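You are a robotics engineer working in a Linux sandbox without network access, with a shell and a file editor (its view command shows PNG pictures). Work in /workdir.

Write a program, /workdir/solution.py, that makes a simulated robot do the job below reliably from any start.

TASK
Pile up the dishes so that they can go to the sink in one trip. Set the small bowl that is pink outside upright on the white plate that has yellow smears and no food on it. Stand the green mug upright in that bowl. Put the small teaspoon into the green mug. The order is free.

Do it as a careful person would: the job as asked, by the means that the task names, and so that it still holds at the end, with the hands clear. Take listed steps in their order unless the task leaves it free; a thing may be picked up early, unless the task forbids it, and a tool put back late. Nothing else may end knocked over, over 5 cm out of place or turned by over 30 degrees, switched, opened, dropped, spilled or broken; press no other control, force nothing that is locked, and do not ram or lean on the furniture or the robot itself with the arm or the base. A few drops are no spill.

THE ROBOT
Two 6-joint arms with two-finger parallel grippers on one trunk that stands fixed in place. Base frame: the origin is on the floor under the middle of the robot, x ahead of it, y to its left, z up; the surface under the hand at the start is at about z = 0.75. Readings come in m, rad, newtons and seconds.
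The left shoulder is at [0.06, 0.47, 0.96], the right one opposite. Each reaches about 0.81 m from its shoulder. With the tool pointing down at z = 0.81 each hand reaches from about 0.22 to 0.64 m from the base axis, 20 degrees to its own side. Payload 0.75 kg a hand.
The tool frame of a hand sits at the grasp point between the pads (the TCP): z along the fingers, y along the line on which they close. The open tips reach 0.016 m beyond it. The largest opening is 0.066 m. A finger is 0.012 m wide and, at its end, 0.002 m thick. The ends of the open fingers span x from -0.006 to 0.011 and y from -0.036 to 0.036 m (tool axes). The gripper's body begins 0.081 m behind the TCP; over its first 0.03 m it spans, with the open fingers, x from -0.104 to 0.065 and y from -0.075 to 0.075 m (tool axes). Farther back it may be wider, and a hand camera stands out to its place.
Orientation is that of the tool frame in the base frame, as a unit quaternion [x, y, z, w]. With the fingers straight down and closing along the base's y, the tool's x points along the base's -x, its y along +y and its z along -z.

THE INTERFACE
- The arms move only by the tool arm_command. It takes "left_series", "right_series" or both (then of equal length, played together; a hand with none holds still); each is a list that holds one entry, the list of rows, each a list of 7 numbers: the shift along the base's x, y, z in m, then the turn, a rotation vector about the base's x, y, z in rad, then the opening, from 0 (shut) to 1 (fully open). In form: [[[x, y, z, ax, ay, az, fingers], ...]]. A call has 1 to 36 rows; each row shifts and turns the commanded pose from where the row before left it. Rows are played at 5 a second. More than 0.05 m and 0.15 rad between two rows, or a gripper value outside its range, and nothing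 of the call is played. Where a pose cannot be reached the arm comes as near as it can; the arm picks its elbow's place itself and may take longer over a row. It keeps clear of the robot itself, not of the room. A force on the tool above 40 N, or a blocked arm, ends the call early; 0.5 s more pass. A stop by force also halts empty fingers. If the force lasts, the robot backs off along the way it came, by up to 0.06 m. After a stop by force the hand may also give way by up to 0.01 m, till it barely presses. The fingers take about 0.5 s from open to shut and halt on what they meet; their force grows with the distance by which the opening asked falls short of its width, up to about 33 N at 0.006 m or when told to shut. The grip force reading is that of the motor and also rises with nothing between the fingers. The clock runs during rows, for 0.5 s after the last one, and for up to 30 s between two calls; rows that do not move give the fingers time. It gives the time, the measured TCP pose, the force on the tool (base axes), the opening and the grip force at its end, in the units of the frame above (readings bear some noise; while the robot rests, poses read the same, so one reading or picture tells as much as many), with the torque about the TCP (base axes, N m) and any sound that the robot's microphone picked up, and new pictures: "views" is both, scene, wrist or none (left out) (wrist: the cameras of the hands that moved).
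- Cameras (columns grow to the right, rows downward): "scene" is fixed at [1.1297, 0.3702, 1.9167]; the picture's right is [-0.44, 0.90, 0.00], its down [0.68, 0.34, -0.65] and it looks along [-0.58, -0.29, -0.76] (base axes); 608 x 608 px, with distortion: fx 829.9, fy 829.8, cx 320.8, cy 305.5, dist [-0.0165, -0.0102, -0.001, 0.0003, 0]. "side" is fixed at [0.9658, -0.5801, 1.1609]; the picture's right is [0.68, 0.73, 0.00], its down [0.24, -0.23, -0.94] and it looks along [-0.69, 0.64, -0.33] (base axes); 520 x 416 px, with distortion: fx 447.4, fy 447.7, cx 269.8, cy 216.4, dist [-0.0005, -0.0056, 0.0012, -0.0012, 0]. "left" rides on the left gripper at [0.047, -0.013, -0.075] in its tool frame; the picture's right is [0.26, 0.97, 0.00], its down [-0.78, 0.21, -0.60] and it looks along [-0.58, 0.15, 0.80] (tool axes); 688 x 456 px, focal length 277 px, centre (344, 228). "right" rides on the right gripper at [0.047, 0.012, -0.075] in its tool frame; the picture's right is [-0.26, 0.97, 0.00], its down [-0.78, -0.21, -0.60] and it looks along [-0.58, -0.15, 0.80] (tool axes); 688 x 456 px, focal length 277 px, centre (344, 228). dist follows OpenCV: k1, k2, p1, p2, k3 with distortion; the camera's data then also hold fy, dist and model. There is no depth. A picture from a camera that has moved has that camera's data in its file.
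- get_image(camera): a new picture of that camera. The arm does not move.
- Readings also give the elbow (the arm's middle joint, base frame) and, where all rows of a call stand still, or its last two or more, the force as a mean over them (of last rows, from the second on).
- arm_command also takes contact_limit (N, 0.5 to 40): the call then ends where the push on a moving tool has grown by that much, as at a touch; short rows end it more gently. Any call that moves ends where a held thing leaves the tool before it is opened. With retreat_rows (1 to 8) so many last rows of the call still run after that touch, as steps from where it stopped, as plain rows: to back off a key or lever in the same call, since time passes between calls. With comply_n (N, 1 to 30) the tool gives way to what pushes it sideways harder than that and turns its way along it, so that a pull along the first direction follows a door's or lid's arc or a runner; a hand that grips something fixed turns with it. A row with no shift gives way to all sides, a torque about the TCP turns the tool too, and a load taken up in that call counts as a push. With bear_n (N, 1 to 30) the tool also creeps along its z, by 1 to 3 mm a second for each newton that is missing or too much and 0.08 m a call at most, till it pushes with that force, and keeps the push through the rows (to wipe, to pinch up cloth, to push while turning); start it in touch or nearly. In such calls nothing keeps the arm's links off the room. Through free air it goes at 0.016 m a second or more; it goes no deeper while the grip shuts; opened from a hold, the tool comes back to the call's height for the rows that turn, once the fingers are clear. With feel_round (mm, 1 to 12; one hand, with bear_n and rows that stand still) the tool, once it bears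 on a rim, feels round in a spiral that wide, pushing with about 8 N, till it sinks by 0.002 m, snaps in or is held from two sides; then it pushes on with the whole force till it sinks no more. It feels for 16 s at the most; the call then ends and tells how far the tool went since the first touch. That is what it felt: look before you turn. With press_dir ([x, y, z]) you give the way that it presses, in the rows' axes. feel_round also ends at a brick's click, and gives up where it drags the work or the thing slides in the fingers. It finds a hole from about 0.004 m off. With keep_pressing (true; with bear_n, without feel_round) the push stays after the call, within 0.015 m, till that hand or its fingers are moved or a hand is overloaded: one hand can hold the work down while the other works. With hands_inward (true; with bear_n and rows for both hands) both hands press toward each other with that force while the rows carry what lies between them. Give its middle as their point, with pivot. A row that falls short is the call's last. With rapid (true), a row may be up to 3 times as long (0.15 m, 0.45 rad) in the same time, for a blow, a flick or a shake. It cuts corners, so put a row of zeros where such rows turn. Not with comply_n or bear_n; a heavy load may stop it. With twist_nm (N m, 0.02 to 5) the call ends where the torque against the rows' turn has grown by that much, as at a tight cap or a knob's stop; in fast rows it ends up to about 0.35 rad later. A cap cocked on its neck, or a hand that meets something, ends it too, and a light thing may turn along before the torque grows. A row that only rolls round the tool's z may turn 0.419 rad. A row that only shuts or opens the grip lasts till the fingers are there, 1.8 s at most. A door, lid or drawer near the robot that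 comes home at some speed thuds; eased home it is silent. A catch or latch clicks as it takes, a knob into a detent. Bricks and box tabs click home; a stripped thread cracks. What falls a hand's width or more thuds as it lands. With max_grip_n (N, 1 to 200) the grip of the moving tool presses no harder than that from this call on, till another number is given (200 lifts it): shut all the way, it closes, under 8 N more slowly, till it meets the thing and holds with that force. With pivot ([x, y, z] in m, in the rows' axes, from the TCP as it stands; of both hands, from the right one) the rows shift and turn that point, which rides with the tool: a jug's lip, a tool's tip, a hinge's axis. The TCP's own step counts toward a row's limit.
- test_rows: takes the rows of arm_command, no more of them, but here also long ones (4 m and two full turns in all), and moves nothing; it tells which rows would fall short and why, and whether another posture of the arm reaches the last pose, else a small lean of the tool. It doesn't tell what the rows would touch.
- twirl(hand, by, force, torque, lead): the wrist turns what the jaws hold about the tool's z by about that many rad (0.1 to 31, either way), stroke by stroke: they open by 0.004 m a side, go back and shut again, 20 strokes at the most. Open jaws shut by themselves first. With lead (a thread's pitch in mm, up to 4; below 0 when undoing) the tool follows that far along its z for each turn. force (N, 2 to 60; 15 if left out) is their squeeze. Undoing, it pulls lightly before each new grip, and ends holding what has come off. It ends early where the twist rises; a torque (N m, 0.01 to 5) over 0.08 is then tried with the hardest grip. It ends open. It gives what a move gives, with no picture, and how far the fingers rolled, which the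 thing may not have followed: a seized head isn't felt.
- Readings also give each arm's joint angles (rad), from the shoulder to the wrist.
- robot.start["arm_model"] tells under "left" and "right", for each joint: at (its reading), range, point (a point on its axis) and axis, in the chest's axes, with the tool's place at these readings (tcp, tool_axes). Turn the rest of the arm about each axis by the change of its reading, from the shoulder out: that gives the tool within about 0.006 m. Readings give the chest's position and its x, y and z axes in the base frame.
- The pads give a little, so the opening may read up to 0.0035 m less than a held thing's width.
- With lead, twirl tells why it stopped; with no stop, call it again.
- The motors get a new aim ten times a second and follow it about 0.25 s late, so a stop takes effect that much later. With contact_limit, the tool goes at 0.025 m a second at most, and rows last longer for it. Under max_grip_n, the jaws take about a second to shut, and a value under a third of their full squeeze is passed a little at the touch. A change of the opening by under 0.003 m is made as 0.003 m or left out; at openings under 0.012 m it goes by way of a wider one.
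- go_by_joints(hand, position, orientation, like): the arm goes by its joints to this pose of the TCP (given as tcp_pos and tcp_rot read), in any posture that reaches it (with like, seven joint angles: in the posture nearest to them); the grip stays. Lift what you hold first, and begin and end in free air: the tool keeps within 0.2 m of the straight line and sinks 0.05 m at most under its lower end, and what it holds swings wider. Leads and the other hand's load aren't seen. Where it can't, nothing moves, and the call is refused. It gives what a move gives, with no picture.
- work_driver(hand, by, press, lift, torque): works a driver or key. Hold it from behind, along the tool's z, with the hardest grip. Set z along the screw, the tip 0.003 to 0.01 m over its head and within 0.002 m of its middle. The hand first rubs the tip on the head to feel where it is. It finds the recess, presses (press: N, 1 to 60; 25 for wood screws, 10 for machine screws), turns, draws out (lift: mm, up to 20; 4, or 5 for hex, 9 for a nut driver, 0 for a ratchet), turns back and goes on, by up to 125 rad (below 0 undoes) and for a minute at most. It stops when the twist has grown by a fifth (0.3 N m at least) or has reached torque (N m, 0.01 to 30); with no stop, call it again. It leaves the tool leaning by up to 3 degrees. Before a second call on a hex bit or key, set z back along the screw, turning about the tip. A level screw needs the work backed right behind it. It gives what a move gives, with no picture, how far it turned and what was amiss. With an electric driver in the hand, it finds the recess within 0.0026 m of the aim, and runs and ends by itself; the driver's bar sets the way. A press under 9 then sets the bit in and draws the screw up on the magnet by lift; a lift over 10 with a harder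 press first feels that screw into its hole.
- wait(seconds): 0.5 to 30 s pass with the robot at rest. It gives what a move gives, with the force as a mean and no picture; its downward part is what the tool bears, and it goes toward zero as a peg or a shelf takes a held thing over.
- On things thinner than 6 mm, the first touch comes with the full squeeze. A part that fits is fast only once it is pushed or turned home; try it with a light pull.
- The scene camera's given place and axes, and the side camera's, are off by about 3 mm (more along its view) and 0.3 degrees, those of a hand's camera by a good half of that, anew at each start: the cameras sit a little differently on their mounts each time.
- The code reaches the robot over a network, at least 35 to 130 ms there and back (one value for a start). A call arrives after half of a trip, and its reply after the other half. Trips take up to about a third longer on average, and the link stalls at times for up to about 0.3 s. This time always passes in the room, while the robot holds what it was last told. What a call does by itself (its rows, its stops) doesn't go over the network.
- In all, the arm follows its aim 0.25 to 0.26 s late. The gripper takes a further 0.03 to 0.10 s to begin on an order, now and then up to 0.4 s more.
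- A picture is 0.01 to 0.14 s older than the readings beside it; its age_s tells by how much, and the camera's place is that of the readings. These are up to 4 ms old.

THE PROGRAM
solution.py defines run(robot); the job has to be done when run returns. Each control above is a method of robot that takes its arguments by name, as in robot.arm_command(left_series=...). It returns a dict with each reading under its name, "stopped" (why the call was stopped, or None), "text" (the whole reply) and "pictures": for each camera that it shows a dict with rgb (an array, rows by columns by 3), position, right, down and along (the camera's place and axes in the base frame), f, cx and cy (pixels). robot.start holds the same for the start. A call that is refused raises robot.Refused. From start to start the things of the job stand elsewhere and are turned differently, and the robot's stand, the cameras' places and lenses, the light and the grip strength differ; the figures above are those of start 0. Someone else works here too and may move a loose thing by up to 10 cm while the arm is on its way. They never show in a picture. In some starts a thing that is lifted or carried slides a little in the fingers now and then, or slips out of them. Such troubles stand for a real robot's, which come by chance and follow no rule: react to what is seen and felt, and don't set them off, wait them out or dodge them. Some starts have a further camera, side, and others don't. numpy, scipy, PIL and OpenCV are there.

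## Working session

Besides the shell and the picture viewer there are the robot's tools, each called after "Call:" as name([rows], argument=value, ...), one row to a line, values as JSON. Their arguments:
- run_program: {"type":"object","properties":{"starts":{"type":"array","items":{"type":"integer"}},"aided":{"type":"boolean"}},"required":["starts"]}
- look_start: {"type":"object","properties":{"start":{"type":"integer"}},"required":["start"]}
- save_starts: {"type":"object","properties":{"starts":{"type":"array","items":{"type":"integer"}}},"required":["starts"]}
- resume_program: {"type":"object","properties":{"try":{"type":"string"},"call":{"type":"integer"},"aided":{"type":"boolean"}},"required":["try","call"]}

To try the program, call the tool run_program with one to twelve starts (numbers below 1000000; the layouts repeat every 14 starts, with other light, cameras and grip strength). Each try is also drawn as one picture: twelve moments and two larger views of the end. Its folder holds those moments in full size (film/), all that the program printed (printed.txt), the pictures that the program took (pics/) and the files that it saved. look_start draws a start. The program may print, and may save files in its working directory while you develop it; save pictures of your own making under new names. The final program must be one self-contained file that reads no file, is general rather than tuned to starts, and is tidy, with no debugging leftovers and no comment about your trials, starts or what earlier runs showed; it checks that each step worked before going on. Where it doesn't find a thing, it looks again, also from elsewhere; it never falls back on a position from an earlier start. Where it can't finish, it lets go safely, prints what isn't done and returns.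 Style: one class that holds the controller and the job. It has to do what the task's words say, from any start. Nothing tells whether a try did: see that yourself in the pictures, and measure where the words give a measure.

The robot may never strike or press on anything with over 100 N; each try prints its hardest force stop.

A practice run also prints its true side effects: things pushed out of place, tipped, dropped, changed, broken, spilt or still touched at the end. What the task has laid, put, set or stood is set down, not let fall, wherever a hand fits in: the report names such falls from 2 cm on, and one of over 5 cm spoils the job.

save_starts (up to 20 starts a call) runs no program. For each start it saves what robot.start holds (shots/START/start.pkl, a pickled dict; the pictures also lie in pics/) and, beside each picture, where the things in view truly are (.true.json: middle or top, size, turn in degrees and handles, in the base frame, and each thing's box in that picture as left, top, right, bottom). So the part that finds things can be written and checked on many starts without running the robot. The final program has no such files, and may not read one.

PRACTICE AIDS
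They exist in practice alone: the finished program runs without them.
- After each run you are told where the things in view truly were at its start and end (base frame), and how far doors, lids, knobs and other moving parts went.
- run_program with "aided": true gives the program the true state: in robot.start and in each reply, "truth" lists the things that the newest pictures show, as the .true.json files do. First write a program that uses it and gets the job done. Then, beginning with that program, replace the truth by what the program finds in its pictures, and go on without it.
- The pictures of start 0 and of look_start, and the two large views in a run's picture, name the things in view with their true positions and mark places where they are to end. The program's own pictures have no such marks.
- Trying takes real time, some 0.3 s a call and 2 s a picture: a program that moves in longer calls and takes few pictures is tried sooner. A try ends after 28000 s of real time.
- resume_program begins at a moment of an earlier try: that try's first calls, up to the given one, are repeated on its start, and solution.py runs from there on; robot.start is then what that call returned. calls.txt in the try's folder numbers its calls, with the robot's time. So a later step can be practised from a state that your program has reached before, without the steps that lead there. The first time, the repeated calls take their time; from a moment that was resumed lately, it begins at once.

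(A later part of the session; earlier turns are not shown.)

```bash
cd /workdir && cat src/d_job.py
```

```text
# ------------------------------------------------------------------- the job

class DishPiler:
    """Sees the dishes, moves the arms and does the job.

    A step that does not go as expected raises RuntimeError; the hand then lets
    go safely and the job goes on from a fresh look at the table.
    """

    def __init__(self, robot):
        self.robot = robot
        self.joints, self.gap = {}, {}
        self.take_readings(robot.start)
        self.sliding = {hand: np.zeros(6) for hand in HANDS}
        self.beyond = {hand: lead(self.joints[hand], self.sliding[hand]) for hand in HANDS}
        self.opening = {hand: 1.0 for hand in HANDS}
        # Where each tool truly is beside its reading, how sure that is, and in which posture it was found.
        self.error = {hand: np.r_[-0.006 * UP, 0.0, 0.0, 0.0] for hand in HANDS}
        self.doubt = {hand: np.diag(np.square([0.008] * 3 + [0.04] * 3)) for hand in HANDS}
        self.checked_at = dict(self.joints)
        self.checks = {hand: [(self.joints[hand], self.error[hand], self.doubt[hand])] for hand in HANDS}
        self.casts = {}
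        self.things = {}
        self.backdrop, self.clutter, self.jugs = None, OWN_BODY, None
        self.handle_votes = np.zeros((2, 72))
        self.held, self.tried, self.way_out = None, [], UP
        self.spoon_put = False
        self.spoon_found, self.false_spoons = None, []
        self.vain_searches, self.reseatings = 0, 0

    # ---- motion

    def take_readings(self, reply):
        """Note the six joints that move, in the axes of `forward`, and the fingers' gap."""
        for hand, side in zip(HANDS, (-1, 1)):
            angles = np.delete(reply[hand + '_joint angles'], 2)
            self.joints[hand] = angles * (side, 1, 1, side, 1, side)
            self.gap[hand] = reply[hand + '_finger_gap']

    def tool(self, hand):
        """Where the tool truly is."""
        return nudged(forward(hand, self.joints[hand]), self.error[hand])

    def solve(self, hand, tools):
        """The joint angles at which the tool truly is at these poses."""
        return inverse(hand, nudged(tools, -self.error[hand]))

    def send(self, hand, moves, openings=None):
        """Play rows. False if they were cut short by a force."""
        rows = np.c_[moves, np.full(len(moves), self.opening[hand]) if openings is None else openings]
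        for part in np.array_split(rows, (len(rows) + 35) // 36):
            reply = self.robot.arm_command(**{hand + '_series': [part.tolist()]})
            self.take_readings(reply)
            if reply['stopped']:
                self.beyond[hand] = np.zeros(6)
                if 'force' in reply['stopped']:
                    return False
                raise RuntimeError(f'the {hand} arm was stopped: {reply["stopped"]}')
        return True

    def set_gap(self, hand, gap, sink=0.0):
        """Open or shut the fingers gently, while the tool sinks by the given depth."""
        self.opening[hand] = gap / FULL_GAP
        for depth in (sink, sink / 2, 0.0):
            moves = np.outer((0.5, 0.5, 0.0, 0.0, 0.0), np.r_[-depth * UP, 0.0, 0.0, 0.0])
            openings = np.linspace(min(self.gap[hand] / FULL_GAP, 1.0), self.opening[hand], 5)[[1, 2, 3, 4, 4]]
            if self.send(hand, moves, openings):
                return
        raise RuntimeError(f'the {hand} fingers are held up')

    def follow(self, hand, path, speed):
        """Go along a joint path, with the aim ahead of the joints by their sag and friction."""
        path = np.vstack([self.joints[hand], path])
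        heavy = self.held and self.held.name in ROUND and stretch(path[0]) > 0 and path[:, 1].min() < path[0, 1] - 0.005
        legs = stair(hand, path) if heavy else [path]
        for _ in range(6):
            path = np.concatenate([paced(hand, leg, speed) for leg in legs])
            sliding = [self.sliding[hand]]
            for step in np.diff(path, axis=0):
                sliding.append(np.clip(sliding[-1] + step / 0.002, -1, 1))
            beyond = np.vstack([self.beyond[hand], lead(path, np.array(sliding))[1:]])
            self.sliding[hand], self.beyond[hand] = sliding[-1], beyond[-1]
            aims = forward(hand, path + beyond)
            moves = np.c_[np.diff(aims[:, :3, 3], axis=0), turn_between(aims[:-1], aims[1:])]
            pieces = np.maximum(np.linalg.norm(moves[:, :3], axis=1) / 0.048,
                                np.linalg.norm(moves[:, 3:], axis=1) / 0.145).astype(int) + 1
            if self.send(hand, np.repeat(moves / pieces[:, None], pieces, axis=0)):
                return
            # Only in a stretched arm can such a force be mere friction.
            if self.joints[hand][2] > STRETCHED_ELBOW:
                break
            reached = np.linalg.norm(path[:-1] - self.joints[hand], axis=1).argmin()
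            legs = stair(hand, np.vstack([self.joints[hand], path[reached + 1:]]))
        raise RuntimeError(f'the {hand} arm is held up')

    def settle(self, hand, goal, tolerance=0.003):
        """Make up for what the soft joints have fallen short of a goal."""
        tolerance += 0.003 * stretch(self.joints[hand])
        for _ in range(3):
            tool = self.tool(hand)
            if max(np.linalg.norm((goal - tool)[:3, 3]), 0.12 * angle_between(tool, goal)) < tolerance:
                return
            errors = self.solve(hand, goal) - self.joints[hand]
            self.follow(hand, self.joints[hand] + errors * (np.abs(errors) > 0.002), 0.015)

    def smooth(self, path):
        """Whether a joint path keeps within the arm's limits and has no jump."""
        return strain(path).max() < MOST_STRAIN and np.abs(np.diff(path, axis=0)).max() < 0.6

    def glide(self, hand, goal, speed=0.015, tolerance=0.003):
        """Move the tool along a straight line."""
        path = self.solve(hand, straight(self.tool(hand), goal))
        if not self.smooth(path):
            raise RuntimeError(f'the {hand} arm cannot go straight there')
        self.follow(hand, path, speed)
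        self.settle(hand, goal, tolerance)

    def travel(self, hand, goal):
        """Swing to a posture, raised by the shoulder over all that stands on the table."""
        path = np.linspace(self.joints[hand], goal, 40)
        points = np.r_[BODY, FINGERS]
        obstacles = np.r_[self.obstacles()[1:], TABLE_TOP]
        if self.held:
            points = np.r_[points, placed(self.held.pose, underside(self.held.name))]
        else:
            obstacles[-1, 3] += 0.1
        tools = forward(hand, path)
        far = (np.linalg.norm(tools[:, :3, 3] - tools[[0, -1], None, :3, 3], axis=-1).max(1) > 0.05).any()
        lifted = path.copy()
        for _ in range(4 * far):
            tools = nudged(forward(hand, lifted), self.error[hand])
            rises = ramped(rise_over(placed(tools, points), obstacles, 0.04), tools[:, :3, 3])
            lifted[:, 1] -= rises / np.maximum(np.linalg.norm((tools[:, :3, 3] - SHOULDER[hand])[:, :2], axis=1), 0.3)
        self.follow(hand, np.vstack([lifted, goal]), 0.02 if self.held else 0.04)

    def swing(self, hand, goal):
        """Travel to a tool pose, going by the check of the hand that was made in the most similar posture."""
        joints = self.solve(hand, goal)
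        checks = self.checks[hand][1:] or self.checks[hand]
        nearest = min(checks, key=lambda check: np.linalg.norm((check[0] - joints) * (1, 1, 1, 1, 1, 0.2)))
        self.checked_at[hand], self.error[hand], self.doubt[hand] = nearest
        joints = self.solve(hand, goal)
        if strain(joints) > MOST_STRAIN:
            raise RuntimeError(f'the {hand} arm does not reach that far')
        self.travel(hand, joints)

    def park(self, hand):
        if np.abs(self.joints[hand] - PARKED).max() > 0.1:
            self.travel(hand, PARKED)

    def land(self, hand, expected, beyond):
        """Lower the tool in short steps till it is borne, or is `beyond` the height at which it should be.
        The push that builds up is taken off again. Gives how far above that height the tool ends."""
        heights = [self.tool(hand)[2, 3]]
        while heights[-1] > expected - beyond:
            self.follow(hand, self.solve(hand, shifted(self.tool(hand), -0.004 * UP)), 0.01)
            heights.append(self.tool(hand)[2, 3])
            steps = 2 if heights[-1] < expected + 0.007 else 4
            if len(heights) > steps and (sunk := heights[-1 - steps] - heights[-1]) < 0.0015 * steps:
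                self.send(hand, np.r_[(0.004 * steps - sunk) * UP, 0.0, 0.0, 0.0][None])
                break
        return heights[-1] - expected

    # ---- seeing

    def snap(self, camera):
        picture = self.robot.get_image(camera=camera)['pictures'][camera]
        view = make_view(picture, self.casts.get(camera), camera in HANDS)
        self.casts[camera] = view.cast
        if camera in HANDS:
            view.mount = np.linalg.inv(forward(camera, self.joints[camera])) @ view.camera
            view.camera = self.tool(camera) @ view.mount
        return view

    def standing(self):
        """The round things that are not in the hand, uppermost first."""
        return {name: self.things[name] for name in ('mug', 'bowl', 'plate')
                if name in self.things and not (self.held and self.held.name == name)}

    def stacked(self, name):
        """Whether a thing is on or in its support at all."""
        support = self.standing().get(SUPPORT.get(name))
        if support is None or name not in self.things:
            return False
        return apart(self.things[name], middle_of(SUPPORT[name], support)) < ON_TOP

    def seated(self, name):
        """Whether this is the mug and it stands in the bowl, where it can rock."""
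        return name == 'mug' and self.stacked(name) and not toppled(name, self.things[name])

    def uncovered(self, view, name):
        """A view without what stands or is held in front of a round thing."""
        order = ['mug', 'bowl', 'plate']
        if self.seated(name):
            view = within_bowl(view, self.things['bowl'])
        if self.held and self.held.name in order:
            order.insert(0, order.pop(order.index(self.held.name)))
        return behind(view, {other: self.things[other] for other in order[:order.index(name)] if other in self.things})

    def freedom(self, name, spread):
        """Spreads of a standing thing's pose; a mug in the bowl may lean."""
        if lies_flat(self.things[name]):
            return np.array([spread, spread, 1e-5, 1e-5, 1e-5, 0.05])
        if toppled(name, self.things[name]):
            return np.array([0.004, 0.004, 0.004, 0.08, 0.08, 0.08])
        if self.seated(name):
            return np.array([0.002, 0.002, 0.001, 0.04, 0.04, 1e-5])
        return np.array([spread, spread, 1e-5, 1e-5, 1e-5, 1e-5])

    def relocate(self, view, name, area, least):
        """Search an area for a round thing and note its place; False if it does not show there."""
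        view = self.uncovered(view, name)
        found = [frame for frame, score in find_round(view, name, area) if score > least]
        if name == 'plate':
            # The bowl hides the smears once it is on the plate.
            bowl = self.standing().get('bowl')
            found = [frame for frame in found
                     if bowl is not None and apart(frame, bowl) < ON_TOP or smeared(view, frame)]
        if not found:
            return False
        known = self.things.get(name, found[0])
        self.things[name] = found[0] @ pose(rotation=about('z', yaw_of(known) - yaw_of(found[0])))
        if name == 'mug' and apart(known, found[0]) > (0.08 if self.stacked(name) else 0.01):
            self.handle_votes[:] = 0.0
        return True

    def seated_mug(self, *views):
        """How the mug leans in the bowl, where it can only rock about its middle,
        and whether the views clearly favour that over the pose noted so far."""
        noted = self.things['mug']
        seat = pose(self.things['bowl'][:3, 3] + ROUND['bowl'].floor * UP, about('z', yaw_of(noted))) @ MUG_SEAT
        views = [self.uncovered(view, 'mug') for view in views]
        found = rocked(views, 'mug', seat, np.diag(np.square([0.002, 0.002, 0.001, 0.2, 0.2, 1e-5])))
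        scores = joint_evidence(views, 'mug', np.stack([found, noted]), 4)
        return found, scores[0] > max(scores[1] + 0.1, 0.45)

    def rest_on_support(self, view, name):
        """Slide a thing along the line of sight to the height of what it stands on, and fit it there."""
        if self.seated(name):
            self.things[name] = self.seated_mug(view)[0]
        else:
            frame = self.things[name]
            height = TABLE + ROUND['plate'].floor * self.stacked(name)
            sight = view.camera[:3, 3] - frame[:3, 3]
            self.things[name] = shifted(frame, sight * (height - frame[2, 3]) / sight[2])
        self.things[name] = refined(self.uncovered(view, name), name, self.things[name], self.freedom(name, 0.01))[0]

    def note_toppled(self, view, name):
        """Note a dish as leaning or lying if a view bears that out far better than its noted pose."""
        noted = merit(self.uncovered(view, name), name, self.things[name]) if name in self.things else 0.0
        if noted > 0.85:
            return
        for frame, score in find_toppled(view if name == 'mug' else self.uncovered(view, name), name):
            propped = clearance(placed(frame, underside(name)) - UP, self.obstacles(name, 'spoon')) < 0
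            if toppled(name, frame) and (lies_flat(frame) or propped) and score > max(noted + 0.3, 0.8):
                self.things[name] = frame
                self.handle_votes *= name != 'mug'
                return

    def refit_leaning(self, scene, wrist):
        """Fit the dishes that may lean to both views. How high a toppled one lies shows only in the two together."""
        for name, frame in self.standing().items():
            if self.seated(name):
                found, favoured = self.seated_mug(scene, wrist)
                self.things[name] = found if favoured else frame
            elif toppled(name, frame) and not lies_flat(frame):
                depth = np.r_[0.015 * unit(scene.camera[:3, 3] - frame[:3, 3]), 0.0, 0.0, 0.0]
                prior = np.diag(np.square([0.003] * 3 + [0.15] * 3)) + np.outer(depth, depth)
                self.things[name] = rocked([self.uncovered(view, name) for view in (scene, wrist)], name, frame, prior)

    def note_handle(self, view):
        """Turn the mug's frame toward where the views so far show its handle.
        The handle sits nearer to the opening, and so it also tells the ends of a toppled mug apart."""
        ends = self.things['mug'] @ np.stack([np.eye(4), MUG_FLIP])
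        votes = self.handle_votes + [handle_evidence(view, end) for end in ends]
        smoothed = sum(np.roll(votes, step, 1) for step in (-1, 0, 0, 1))
        if lies_flat(ends[0]):
            # The mug has rolled till its handle touches the table.
< truncated lines 281-595 >
...gle_between(self.things[name], planned) > 0.3:
                    break
                above, tool = raised(self.things[name] @ plan.take, HOVER[name], self.way_out), self.tool(hand)
                if np.linalg.norm((above - tool)[:3, 3]) < 0.012 and angle_between(above, tool) < 0.1:
                    return plan
                self.glide(hand, above, tolerance=0.005)
        raise RuntimeError(f'the {name} does not stay in its place')

    def sight(self, hand, name, height_known=False):
        """Make sure of a thing's place, as the hand's own camera sees it."""
        if name == 'spoon':
            view = behind(self.snap(hand), self.standing(), 4)
            spreads = (0.014, 0.012, 0.002 if height_known else 0.006, 0.06, 0.05, 0.07)
            spoon = fitted_spoon(view, levelled(self.things[name]), spreads)
            if spoon is not None:
                self.things[name] = spoon
                return
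            self.false_spoons.append(self.spoon_found)
        elif name in self.look(hand).names:
            return
        raise RuntimeError(f'the {name} is not where it was')

    def reach(self, name, plan):
        """Bring the open fingers round a thing. For the spoon they feel for the table."""
        hand = plan.hand
        for _ in range(3):
            grasp = self.things[name] @ plan.take
            self.glide(hand, raised(grasp, 0.018 if name == 'spoon' else 0.04, self.way_out), tolerance=0.004)
            if name == 'spoon':
                self.land(hand, grasp[2, 3], 0.02)
                lowest = placed(self.tool(hand), TIPS * (1, self.gap[hand], 1))[:, 2].min()
                self.error[hand] = self.error[hand] + np.r_[(TABLE - lowest) * UP, 0.0, 0.0, 0.0]
            else:
                self.glide(hand, grasp, 0.01)
            self.sight(hand, name, height_known=True)
            tool = self.tool(hand)
            miss = (self.things[name] @ plan.take - tool)[:3, 3]
            if np.linalg.norm(miss) < 0.012 and abs(miss @ tool[:3, 1]) < 0.007:
                return
            self.glide(hand, raised(tool, HOVER[name], self.way_out), tolerance=0.02)
            if np.linalg.norm(miss) > 0.04:
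                break
        raise RuntimeError(f'the fingers do not get round the {name}')

    def push(self, plan):
        """Swing the lying mug round with shut fingers."""
        hand, planned = plan.hand, self.things['mug']
        self.way_out, self.opening[hand] = UP, 0.5
        self.swing(hand, shifted(plan.tools[0], 0.075 * UP))
        self.sight(hand, 'mug')
        if apart(self.things['mug'], planned) > 0.015 or angle_between(self.things['mug'], planned) > 0.3:
            raise RuntimeError('the mug does not lie as it seemed to')
        tools = shifted(plan.tools, (self.things['mug'] - planned)[:3, 3])
        self.set_gap(hand, 0.0)
        self.glide(hand, tools[0])
        self.follow(hand, self.solve(hand, tools[[*range(len(tools)), -2, -3]]), 0.01)
        self.glide(hand, shifted(self.tool(hand), 0.075 * UP), tolerance=0.02)

    def pick(self, name, plan):
        """Shut the fingers on a thing, lift it a little and see that it has come along."""
        hand = plan.hand
        # For the flat spoon the fingertips have to stay on the table as they shut.
        self.set_gap(hand, 0.0, (name == 'spoon') * (0.003 + abs(self.tool(hand)[2, 1]) * self.gap[hand] / 2))
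        if not HOLDING_GAP < self.gap[hand] < WIDEST_HOLD[name]:
            raise RuntimeError(f'the fingers did not shut on the {name} as they should')
        # The pads centre and align the thing; within their plane it stays as it lay.
        tool = self.tool(hand)
        off = np.linalg.inv(tool) @ self.things[name] @ plan.take
        off = nudged(np.eye(4), np.r_[off[:3, 3], turn_between(np.eye(4), off)] * (1, 0, 1, 0, 1, 0))
        origin = self.things[name] @ plan.take @ np.linalg.inv(plan.hold)
        if name in ROUND and self.joints[hand][2] < LIFTING_ELBOW and not self.stacked(name):
            # A dish that is too far out to be lifted is first slid nearer.
            inward = 0.04 * unit((SHOULDER[hand] - tool[:3, 3]) * (1, 1, 0))
            self.glide(hand, shifted(tool, inward), 0.03, 0.02)
            origin = shifted(origin, inward)
        self.held = SimpleNamespace(hand=hand, name=name, pose=off @ np.linalg.inv(plan.hold),
                                    origin=plan.goal if toppled(name, origin) else origin,
                                    overlap=overlap(name, plan.hold))
        self.glide(hand, shifted(self.tool(hand), 0.025 * UP), 0.01, 0.01)
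        self.check_hold()

    def check_hold(self):
        """Look at the held thing, which may have slid in the fingers."""
        held = self.held
        if self.gap[held.hand] < HOLDING_GAP:
            raise RuntimeError(f'the {held.name} has slipped out of the fingers')
        seen = self.look(held.hand)
        tool = self.tool(held.hand)
        frame = tool @ held.pose
        if hangs(held.name, frame) and clearance(placed(frame, SPOON[-1:]), self.obstacles()) > 0.005:
            if (swung := swung_spoon(seen.scene, self.backdrop, tool, frame)) is not None:
                held.pose = np.linalg.inv(tool) @ swung
        self.things[held.name] = tool @ held.pose
        return seen

    def held_badly(self):
        """Whether a dish has slid down to the fingertips."""
        held = self.held
        return held.name in ROUND and overlap(held.name, np.linalg.inv(held.pose)) < min(held.overlap - 0.008, 0.014)

    def carry(self, goals, height):
        """Bring the held thing to a height above the best of these poses, and give that pose's index."""
        hand, name, hold = self.held.hand, self.held.name, np.linalg.inv(self.held.pose)
        costs, joints = self.hold_costs(hand, name, goals, hold[None], 1.15)
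        costs = costs[:, 0] + 0.3 * np.square(joints[:, 0] - self.joints[hand])[:, 3:].sum(1)
        for best in [index for index in np.argsort(costs) if costs[index] < np.inf]:
            above = shifted(goals[best], height * UP)
            if hangs(name, above) or hangs(name, self.things[name]):
                self.swing(hand, above @ hold)
            elif (path := self.route(hand, name, hold, self.things[name], above)) is not None:
                self.follow(hand, path, 0.02)
            else:
                continue
            self.settle(hand, above @ hold)
            return best
        raise RuntimeError(f'the {name} cannot be carried to its place')

    def deliver(self, spot=None):
        """Carry the held thing to its support, or else to a spot on the table, and set it down."""
        hand, name = self.held.hand, self.held.name
        support = SUPPORT[name] if spot is None else None

        def goals():
            return resting_poses(name, self.things[support]) if support else spot[None]

        hover = ROUND[support].height - ROUND[support].floor + HEADROOM[name] + 0.003 if support else 0.025
        best = self.carry(goals(), hover + 0.04 * (support == 'mug'))
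        for _ in range(4):
            seen = self.check_hold()
            if support and support not in seen.names:
                raise RuntimeError(f'the {support} is not where it was')
            goal = goals()[best]
            if apart(self.things[name], goal) > 0.02 or angle_between(self.things[name], goal) > 0.25:
                best = self.carry(goals(), hover)
            elif apart(self.things[name], goal) > 0.006 or self.things[name][2, 3] > goal[2, 3] + hover + 0.02:
                self.glide(hand, shifted(goal, hover * UP) @ np.linalg.inv(self.held.pose))
            else:
                break
        else:
            raise RuntimeError(f'the {name} does not come to rest above its place')
        self.glide(hand, shifted(goal, 0.022 * UP) @ np.linalg.inv(self.held.pose), 0.012)
        self.check_hold()
        if apart(goals()[best], goal) > 0.015:
            raise RuntimeError(f'the {support} has moved')
        goal = goals()[best] @ np.linalg.inv(self.held.pose)
        self.glide(hand, shifted(goal, 0.01 * UP), 0.008)
        # A push through the spoon would rock the mug, so the spoon is let go just short of the floor.
        if self.land(hand, goal[2, 3] + 0.007 * (support == 'mug'), 0.0) > 0.015:
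            raise RuntimeError(f'the {name} does not go down into its place')
        self.let_go(hand)
        self.spoon_put |= support == 'mug'

    def let_go(self, hand):
        """Open the fingers just enough and draw them up and away."""
        if self.held:
            self.things[self.held.name] = self.tool(hand) @ self.held.pose
            self.way_out = way_out(self.held.name, self.things[self.held.name])
        self.held = None
        self.set_gap(hand, min(max(self.gap[hand] + 0.023, 0.03), FULL_GAP))
        self.glide(hand, raised(self.tool(hand), 0.05, self.way_out), 0.012, 0.02)

    def put_back(self, hand):
        """Set the held thing down where it was taken."""
        self.glide(hand, shifted(self.tool(hand), 0.03 * UP), tolerance=0.02)
        self.check_hold()
        self.deliver(self.held.origin)

    def put_down(self, hand):
        """Set the held thing down on whatever is below it."""
        tool = self.tool(hand)
        self.land(hand, tool[2, 3] + TABLE - placed(tool @ self.held.pose, underside(self.held.name))[:, 2].min(), 0.0)
        self.let_go(hand)

    def back_off(self):
        """After a trouble: put what is still held back, or else straight down, and draw the hand away."""
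        for hand in HANDS:
            if np.abs(self.joints[hand] - PARKED).max() < 0.1:
                continue
            for remedy in (self.put_back, self.put_back, self.put_down, self.put_down, self.let_go):
                with suppress(RuntimeError, self.robot.Refused):
                    self.send(hand, np.zeros((2, 6)))
                    (remedy if self.held and self.gap[hand] > HOLDING_GAP else self.let_go)(hand)
                    break

    # ---- the steps

    def vantage(self, target, distance):
        """Look down on a point with the camera of whichever hand gets there best."""
        yaw, tilt, short = grid(circle(24), np.radians([10, 20, 30, 40, 50]), (0.0, 0.18, 0.36)).T
        cameras = target + distance * (UP + short[:, None] * heading(yaw))
        tools = pose(cameras, about('z', yaw) @ about('y', np.pi + tilt)) @ pose(-CAMERA)
        room = clearance(placed(tools, np.r_[BODY, FINGERS]), self.obstacles())
        joints = {hand: self.solve(hand, tools) for hand in HANDS}
        costs = {hand: strain(angles) + 0.3 * stretch(angles) + (tilt - 0.45 - short) ** 2 + short + 9 * (room < 0.04)
                 for hand, angles in joints.items()}
        hand = min(HANDS, key=lambda hand: costs[hand].min())
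        if costs[hand].min() > 1.3:
            return None
        self.park(HANDS[hand == 'left'])
        self.opening[hand] = 1.0
        self.swing(hand, tools[costs[hand].argmin()])
        return self.look(hand)

    def search(self, name):
        """Look for a thing from above, with the hands' cameras."""
        for target in on_level(((0.33, 0.6), (-0.3, 0.31)), 0.2):
            seen, area = self.vantage(target[:3, 3], 0.32), around(target, 0.22)
            if seen and name == 'spoon' and self.note_spoon(seen.wrist, area):
                return
            if seen and name in ROUND and self.relocate(seen.wrist, name, area, 0.3):
                self.rest_on_support(seen.wrist, name)
                return
        self.false_spoons = []
        self.vain_searches += 1
        raise RuntimeError(f'the {name} was not found')

    def sits(self, name):
        """Whether the bowl or the mug stands upright amid its support."""
        return (self.stacked(name) and apart(self.things[name], self.things[SUPPORT[name]]) < 0.022
                and tilt_of(self.things[name]) < 8 + 2 * self.reseatings)

    def peer_into_mug(self):
        """Whether the spoon shows in the mug from any of a few places above it."""
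        for distance, aside in ((0.16, 0.0), (0.15, 0.025), (0.15, -0.025)):
            seen = self.vantage(self.things['mug'][:3, 3] + (0.0, aside, ROUND['mug'].height), distance)
            if seen and (spoon := spoon_in_mug(seen.wrist, self.things['mug'])) is not None:
                self.things['spoon'] = spoon
                return True
        return False

    def undone(self):
        """The things that are not in their places yet, in the order in which they are to be moved."""
        self.survey()
        for name in ('plate', 'bowl', 'mug'):
            if name not in self.things:
                self.search(name)
        left = [name for name in ('bowl', 'mug') if not self.sits(name)]
        if 'bowl' not in left and self.stacked('mug') and (self.spoon_put or 'spoon' not in self.things):
            self.spoon_put = self.peer_into_mug()
        return left + ['spoon'] * bool(left or not self.spoon_put)

    def move(self, name):
        """Bring a thing to its place, or a step nearer to it."""
        aside = name == 'bowl' and (self.stacked('mug') or toppled('mug', self.things['mug']))
        if aside:
            name = 'mug'
        if name not in self.things:
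            self.search(name)
        if toppled(name, self.things[name]) or name == 'mug' and self.handle_votes[0, 0] < 0.1:
            self.vantage(middle_of(name, self.things[name])[:3, 3], 0.25)
        reseating = name == 'mug' and self.stacked(name)
        self.reseatings += reseating
        plan = self.approach(name, aside)
        if plan.way == 'push':
            self.push(plan)
            return
        if reseating and self.spoon_put:
            self.things.pop('spoon', None)
        self.tried.append((plan.hand, self.things[name] @ plan.take))
        self.reach(name, plan)
        self.pick(name, plan)
        if self.held_badly() and self.held.origin[2, 3] < TABLE + 0.01:
            self.deliver(self.held.origin)
        else:
            self.deliver(plan.goal if plan.way == 'relay' else None)

    def run(self):
        """Look, move the first thing that is not in its place, and so on till the pile is seen to be whole."""
        left = list(SUPPORT)
        for moves_left in range(MOST_MOVES, -1, -1):
            try:
                left = self.undone()
                if not left or not moves_left:
                    break
                self.move(left[0])
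            except (RuntimeError, self.robot.Refused) as trouble:
                print('Trouble:', trouble)
                self.back_off()
                if self.vain_searches == 2:
                    break
        for hand in HANDS:
            with suppress(RuntimeError, self.robot.Refused):
                self.park(hand)
        for name in left:
            where = 'on' if name == 'bowl' else 'in'
            print(f'Not done: the {name} was not seen in its place {where} the {SUPPORT[name]}.')


def run(robot):
    DishPiler(robot).run()
```

```bash
cd /workdir && sed -n 275,600p src/d_job.py
```

```text
        The handle sits nearer to the opening, and so it also tells the ends of a toppled mug apart."""
        ends = self.things['mug'] @ np.stack([np.eye(4), MUG_FLIP])
        votes = self.handle_votes + [handle_evidence(view, end) for end in ends]
        smoothed = sum(np.roll(votes, step, 1) for step in (-1, 0, 0, 1))
        if lies_flat(ends[0]):
            # The mug has rolled till its handle touches the table.
            smoothed -= 8 * np.abs((ends[:, None] @ pose(rotation=about('z', circle(72))))[..., 2, 0] + 0.44)
        end, best = divmod(smoothed[:1 + toppled('mug', ends[0])].argmax(), 72)
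        self.handle_votes = np.stack([np.roll(votes[end], -best), np.roll(votes[1 - end], best)])
        self.things['mug'] = ends[end] @ pose(rotation=about('z', circle(72)[best]))

    def note_spoon(self, view, area, least=0.5):
        """Note the most spoon-like thing in an area that has not turned out to be something else."""
        for frame, score in find_spoons(behind(view, self.standing(), 4), area):
            fresh = all(np.abs(frame - false).max() > 0.15 or apart(frame, false) > 0.01 for false in self.false_spoons)
            if score > least and fresh:
                self.things['spoon'] = self.spoon_found = frame
                return True
        return False

    def survey(self):
        """Find everything on the table with both arms out of the way."""
        for hand in HANDS:
            self.park(hand)
        if self.jugs is None:
            # The scene picture may end short of the tall things that stand right before the arms.
            self.jugs = np.concatenate([find_jugs(self.snap(hand)) for hand in HANDS])
        view = self.snap('scene')
        for name in ('mug', 'bowl', 'plate'):
            known = self.things.get(name)
            if known is not None and self.relocate(view, name, around(known, 0.04), 0.15):
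                continue
            if not self.relocate(view, name, WORK_AREA, 0.2):
                self.things.pop(name, None)
        for name in reversed(self.standing()):
            self.rest_on_support(view, name)
        for name in ('mug', 'bowl'):
            self.note_toppled(view, name)
        if 'mug' in self.things:
            self.note_handle(view)

        clutter, free = find_clutter(behind(view, self.standing(), 4))
        self.backdrop, self.clutter = view, np.r_[OWN_BODY, self.jugs, clutter]
        known = self.things.pop('spoon', None)
        if not self.note_spoon(free, SPOON_AREA) and known is not None and not self.spoon_put:
            self.note_spoon(free, around(known, 0.07), 0.2)

    def track_moved(self, scene):
        """Find anew the standing things that the scene picture does not show in their places."""
        for name, frame in self.standing().items():
            if self.seated(name) or toppled(name, frame) or shows(self.uncovered(scene, name), name, frame):
                continue
            if self.relocate(scene, name, around(frame, 0.13), 0.3):
                self.rest_on_support(scene, name)

    def slide_in_hand(self, wrist):
        """How the held dish has shifted in the fingers, as the hand's camera shows it, and the prior for that."""
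        held = self.held
        upward = forward(held.hand, self.joints[held.hand])[2, :3]
        sinking = np.r_[-upward * (1, 0, 1) * SLIDE[held.name], 0.0, 0.0, 0.0]
        prior = np.diag(np.square([0.003, 0.002, 0.003, 0.08, 0.08, 0.05])) + np.outer(sinking, sinking)

        def score(slides, slack):
            return evidence(wrist, held.name, nudged(np.eye(4), slides) @ held.pose, slack, wrist.mount)

        return searched(score, np.zeros(6), prior), prior

    def grown_doubt(self, hand):
        """The covariance of the hand's error, which grows with the way gone since the last check."""
        moved = np.abs(self.joints[hand] - self.checked_at[hand]).max()
        shift, twist = min(0.001 + 0.006 * moved, 0.006), min(0.01 + 0.03 * moved, 0.035)
        return self.doubt[hand] + np.diag(np.square([shift] * 3 + [twist] * 3))

    def sightings(self, views, names):
        """Which of these round things show at their noted poses in which of the views."""
        candidates = [(name, self.uncovered(view, name)) for view in views for name in names]
        return [(name, view) for name, view in candidates if shows(view, name, self.things[name], slack=4)]

    def look(self, hand):
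        """Fit the hand's true pose, what it holds and what stands around to the scene picture
        and the hand's own. Gives both views and the names of the round things that they bear out."""
        scene, wrist = self.snap('scene'), self.snap(hand)
        read, error, doubt = forward(hand, self.joints[hand]), self.error[hand], self.grown_doubt(hand)
        held = self.held if self.held and self.held.name in ROUND else None

        # First roughly, one unknown after the other.
        background = wrist
        if held:
            slide, in_hand = self.slide_in_hand(wrist)
            self.things[held.name] = nudged(read, error) @ nudged(np.eye(4), slide) @ held.pose
            background = behind(wrist, {held.name: self.things[held.name]}, 4)
        self.track_moved(scene)
        standing = self.standing()

        def agreement(errors, slack):
            cameras = nudged(read, errors) @ wrist.mount
            return sum(evidence(background, name, np.broadcast_to(frame, cameras.shape), slack, cameras)
                       for name, frame in standing.items())

        rough = searched(agreement, error, doubt)
        wrist.camera = background.camera = nudged(read, rough) @ wrist.mount
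        self.refit_leaning(scene, background)
        standing = self.standing()
        if held:
            self.things[held.name] = nudged(read, rough) @ nudged(np.eye(4), slide) @ held.pose
        names = list(standing) + ([held.name] if held else [])
        seen = self.sightings((scene, wrist), names)

        # Then all together: six unknowns each for the hand, the standing things and the slide.
        def state(x):
            tool = nudged(read, error + x[:6])
            frames = {name: nudged(frame, change)
                      for (name, frame), change in zip(standing.items(), x[6:].reshape(-1, 6))}
            if held:
                frames[held.name] = tool @ nudged(np.eye(4), x[-6:]) @ held.pose
            return frames, tool @ wrist.mount

        def drawn(x):
            frames, camera = state(x)
            return [(view, name, frames[name], camera if view.on_hand else view.camera) for name, view in seen]

        if seen:
            priors = [doubt] + [np.diag(self.freedom(name, 0.003) ** 2) for name in standing]
            information = np.linalg.inv(block_diag(*priors, *([in_hand] if held else [])))
            x = np.r_[rough - error, np.zeros(6 * len(standing)), slide if held else []]
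            x, covariance = fit_outlines(drawn, x, information, (5, 4, 3, 2, 2))
            self.things.update(state(x)[0])
            check = self.joints[hand], error + x[:6], covariance[:6, :6]
            self.checked_at[hand], self.error[hand], self.doubt[hand] = check
            if any(view.on_hand and name in standing for name, view in seen):
                self.checks[hand].append(check)
            if held:
                held.pose = nudged(np.eye(4), x[-6:]) @ held.pose

        wrist.camera = self.tool(hand) @ wrist.mount
        seen = self.sightings((scene, wrist), names)
        for name, view in seen:
            if name == 'mug' and name in standing:
                self.note_handle(view)
        return SimpleNamespace(scene=scene, wrist=wrist, names={name for name, _ in seen})

    # ---- planning

    def obstacles(self, *leave_out):
        """All that stands around as cylinders, without what is held or named."""
        leave_out += (self.held.name,) if self.held else ()
        return np.concatenate([self.clutter] + [cylinders(name, frame) for name, frame in self.things.items()
                                                if name not in leave_out])

    def turn_costs(self, name, frames):
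        """What speaks against the way a thing is turned in its support. The spoon should lean away from
        the mug's handle, so as not to rock the mug, and across the scene picture, so that a swing shows."""
        costs = SIDE_ON_WEIGHT[name] * np.clip(1 - side_on(self.backdrop, frames) / 0.8, 0, 1) ** 2
        if name == 'spoon':
            costs += np.interp(unit(frames[:, :3, 0] * (1, 1, 0)) @ self.things['mug'][:3, 0], (0.15, 0.75), (1.5, 0.0))
        return costs * (frames[:, 2, 3] > TABLE + 0.018)

    def hold_costs(self, hand, name, frames, holds, most=1.0):
        """What it costs to hold a thing at each of these poses in each of these ways; inf where it can't be."""
        tools = frames[:, None] @ holds
        hanging = hangs(name, frames)[:, None]
        rise = 0.033 + HEADROOM[name] + 0.1 * hanging + 0.025 * (name == 'mug') * (frames[:, 2:3, 3] > TABLE + 0.015)
        stages = np.stack([tools, standing_off(tools, way_out(name, frames)[:, None]),
                           shifted(tools, rise[..., None] * UP)])
        joints = self.solve(hand, stages)
        strains = strain(joints).max(0)
        usable = (strains < most) & (np.ptp(joints, axis=0).max(-1) < 1.0)
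        if name == 'spoon':
            usable &= ~hanging | (placed(holds, 0.016 * UP[None])[:, 0, 0] < -0.008)
        else:
            on_table = ((frames[:, 2, 3] < TABLE + 0.003) | lies_flat(frames))[:, None]
            usable &= (joints[0, ..., 2] > LIFTING_ELBOW / most) | on_table
            usable &= placed(tools, FINGERS[:4])[..., 2].min(-1) > TABLE + 0.018
        costs = np.full(usable.shape, np.inf)
        tools = tools[usable]
        fingers = self.obstacles(name, 'plate') if name == 'bowl' else self.obstacles(name)
        room = np.minimum(clearance(placed(tools, BODY), np.r_[self.obstacles(name), TABLE_TOP]),
                          clearance(placed(tools, FINGERS), fingers) + (0.025 if hanging.any() else 0.008))
        risk = 3 * np.clip((0.04 - room) / 0.028, 0, 1) ** 2 + 1.5 * unseen(self.backdrop, placed(tools, BODY)).max(-1)
        effort = 1.5 * strains ** 2 + 5 * stretch(joints).max(0) ** 2 + self.turn_costs(name, frames)[:, None]
        costs[usable] = np.where(room > 0.012, effort[usable] + risk, np.inf)
        return costs, joints[0]

    def route(self, hand, name, hold, start, goal):
        """The joint path on which a thing is righted and carried to above its goal, or None.
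        It stays low wherever it need not pass over another thing."""
        swing = turn_between(start, goal)[2]
        share = np.linspace(0, 1, 30)
        way = start[:3, 3] + share[:, None] * (goal[:3, 3] - start[:3, 3])
        way[1:-1, 2] = way[:, 2].min()
        points = np.r_[underside(name), placed(hold, BODY)]
        obstacles = np.r_[self.obstacles(name) + (0.0, 0.0, 0.0, HEADROOM[name] - 0.022), TABLE_TOP]
        for angle in (swing, swing - 2 * np.pi * np.sign(swing)):
            turns = about('z', angle * (share - 1) + yaw_of(goal))
            leans = turn(np.outer(1 - share, turn_between(np.eye(3), turns[0].T @ start[:3, :3])))
            frames = pose(way, turns @ leans)
            heights = way[:, 2] + rise_over(placed(frames, points), obstacles, 0.022)
            frames[:, 2, 3] = ramped(heights, way[:, :2])
            path = self.solve(hand, frames @ hold)
            if self.smooth(path):
                return path
        return None

    def repeats(self, hand, tools):
        """How often this hand has already tried grasps like these."""
        return sum(np.exp(-(apart(tools, tried) / 0.04) ** 2 - (angle_between(tools, tried) / 0.5) ** 2)
                   for which, tried in self.tried if which == hand)

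    def cheapest(self, way, name, goals, onward):
        """The cheapest hand, grasp and goal with which a thing can be carried; `onward` is each goal's own cost."""
        takes, holds, risks = grasps(name)
        options = []
        for hand in HANDS:
            first, start = self.hold_costs(hand, name, self.things[name][None], takes)
            first = first[0] + risks * (1.0 if way == 'direct' else 0.5) + self.repeats(hand, self.things[name] @ takes)
            usable = np.argsort(first)[:min(np.isfinite(first).sum(), 40000 // len(goals))]
            second, end = self.hold_costs(hand, name, goals, holds[usable])
            total = first[usable] + second + onward[:, None] + 0.08 * np.square(end - start[:, usable])[..., 3:].sum(-1)
            for goal, hold in zip(*np.unravel_index(np.argsort(total, axis=None)[:60], total.shape)):
                options.append(SimpleNamespace(way=way, cost=total[goal, hold], hand=hand, goal=goals[goal],
                                               take=takes[usable[hold]], hold=holds[usable[hold]]))
        best = SimpleNamespace(cost=np.inf)
        for option in sorted(options, key=lambda option: option.cost):
            if option.cost >= best.cost:
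                break
            if not hangs(name, option.goal):
                gripped = self.things[name] @ option.take @ np.linalg.inv(option.hold)
                if (path := self.route(option.hand, name, option.hold, gripped, option.goal)) is None:
                    continue
                option.cost += 10 * (stretch(path).max() ** 2 - stretch(path[[0, -1]]).max() ** 2)
            best = min(best, option, key=lambda option: option.cost)
        return best

    def free_spots(self, name):
        """Poses on the table amid the dishes at which a thing can be left for another grasp, and what each costs."""
        frame, obstacles = self.things[name], self.obstacles(name)
        spots = on_level(((0.32, 0.6), (-0.3, 0.26)), 0.05)
        room = clearance(spots[:, None, :3, 3] - UP, obstacles)
        spots = spots[room >= min(0.095, room.max())]
        turns = circle(12 if name == 'spoon' or toppled(name, frame) else 4)
        spots = (spots[:, None] @ pose(rotation=about('z', turns))).reshape(-1, 4, 4)
        ways = np.linspace(frame[:3, 3], spots[:, :3, 3], 12, axis=1)
        over_others = np.clip(1 - clearance(ways - UP, obstacles) / 0.05, 0, 2)
        return spots, 3.0 * apart(spots, frame) + over_others + 0.1 * marks_under(self.backdrop, name, frame, spots)

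    def onward_costs(self, name, spots, goals):
        """What it would cost to bring a thing from each of these spots to its support."""
        takes, holds, risks = grasps(name)
        costs = np.full(len(spots), np.inf)
        for hand in HANDS:
            last = self.hold_costs(hand, name, goals, holds)[0].min(0) + risks
            usable = np.argsort(last)[:max(40, 4000 // len(spots))]
            costs = np.minimum(costs, (self.hold_costs(hand, name, spots, takes[usable])[0] + last[usable]).min(1))
        return costs

    def cheapest_push(self, goals):
        """The hand and tool path with which the lying mug is best pushed round to where it is easier to take."""
        frame, others = self.things['mug'], self.obstacles('mug')
        tips, moves = pushes(frame)
        mugs = moves @ frame
        onward = np.minimum(self.onward_costs('mug', mugs[:, -1], goals), 14 + 4 * mugs[:, -1, 0, 2])
        onward += 30 * np.maximum(middle_of('mug', mugs[:, -1])[:, 0, 3] - 0.54, 0.0)
        swept = clearance(placed(mugs, underside('mug')) - UP, others)
        onward[swept.min(1) < np.minimum(swept[:, 0] - 0.002, 0.015)] = np.inf
        side, lean, spin = grid(circle(12), (0.1, 0.35, 0.6, 0.85), circle(4)).T
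        turns = about('z', side) @ about('y', np.pi + lean) @ about('z', spin)
        tools = pose(tips[..., :3, 3], turns[:, None, None]) @ pose(-0.016 * UP)
        body = placed(tools, BODY)
        room = np.min([clearance(body, np.r_[others, TABLE_TOP]), clearance(placed(tools, FINGERS), others) + 0.008,
                       clearance(placed(np.linalg.inv(moves), body), cylinders('mug', frame))], (0, -1))
        # The fingers must not lean over the mug, or they would press on it.
        clear = (room > 0.015) & ((tools[..., :2, 2] * unit(mugs[..., :2, 0])).sum(-1).min(-1) > -0.3)
        options = []
        for hand in HANDS:
            joints = self.solve(hand, np.concatenate([shifted(tools[:, :, :1], 0.075 * UP), tools], 2))
            strains = strain(joints).max(-1)
            usable = clear & (strains < 1) & (np.abs(np.diff(joints, axis=2)).max((-2, -1)) < 0.5)
            costs = np.where(usable, 1.5 * strains ** 2 + 5 * stretch(joints).max(-1) ** 2 + onward, np.inf)
            best = np.unravel_index(costs.argmin(), costs.shape)
            options.append(SimpleNamespace(way='push', cost=8.0 + costs[best], hand=hand, tools=tools[best]))
        return min(options, key=lambda option: option.cost)

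    def plan(self, name, aside=False):
        """Which hand takes a thing how, and where it goes: directly to its support, or first to a free spot."""
        goals = resting_poses(name, self.things[SUPPORT[name]])
        options = [self.cheapest('direct', name, goals, np.full(len(goals), np.inf if aside else 0.0))]
        if options[0].cost > 4.0:
            spots, costs = self.free_spots(name)
            options.append(self.cheapest('relay', name, spots, 3.0 + costs + self.onward_costs(name, spots, goals)))
        if name == 'mug' and lies_flat(self.things[name]):
            options.append(self.cheapest_push(goals))
        best = min(options, key=lambda option: option.cost)
        if best.cost == np.inf:
            self.false_spoons += [self.spoon_found] * (name == 'spoon')
            raise RuntimeError(f'no hand can bring the {name} to the {SUPPORT[name]}')
        return best

    # ---- handling

    def approach(self, name, aside):
        """Bring open fingers just above a thing, following the thing if it has been moved."""
        for _ in range(4):
            plan, planned = self.plan(name, aside), self.things[name]
            hand = plan.hand
            self.park(HANDS[hand == 'left'])
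            if plan.way == 'push':
                return plan
            if name == 'spoon' and plan.way == 'direct':
                # Shut fingers will hide the mug, so the hand is checked against it now.
                self.opening[hand] = 1.0
                tool = shifted(plan.goal @ plan.hold, 0.13 * UP)
                camera_up = tool @ pose(rotation=about('z', np.pi * (tool[2, 0] < 0)))
                self.swing(hand, camera_up if strain(self.solve(hand, camera_up)) < 1.2 else tool)
                self.look(hand)
            skew = angle_between(plan.hold, plan.take)
            self.opening[hand] = max(OPEN_GAP[name], 0.03 / np.cos(skew)) / FULL_GAP
            self.way_out = way_out(name, planned)
            self.swing(hand, shifted(standing_off(planned @ plan.take, self.way_out), 0.015 * UP))
            for _ in range(4):
                self.sight(hand, name)
                if apart(self.things[name], planned) > 0.03 or angle_between(self.things[name], planned) > 0.3:
                    break
                above, tool = raised(self.things[name] @ plan.take, HOVER[name], self.way_out), self.tool(hand)
                if np.linalg.norm((above - tool)[:3, 3]) < 0.012 and angle_between(above, tool) < 0.1:
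                    return plan
                self.glide(hand, above, tolerance=0.005)
```

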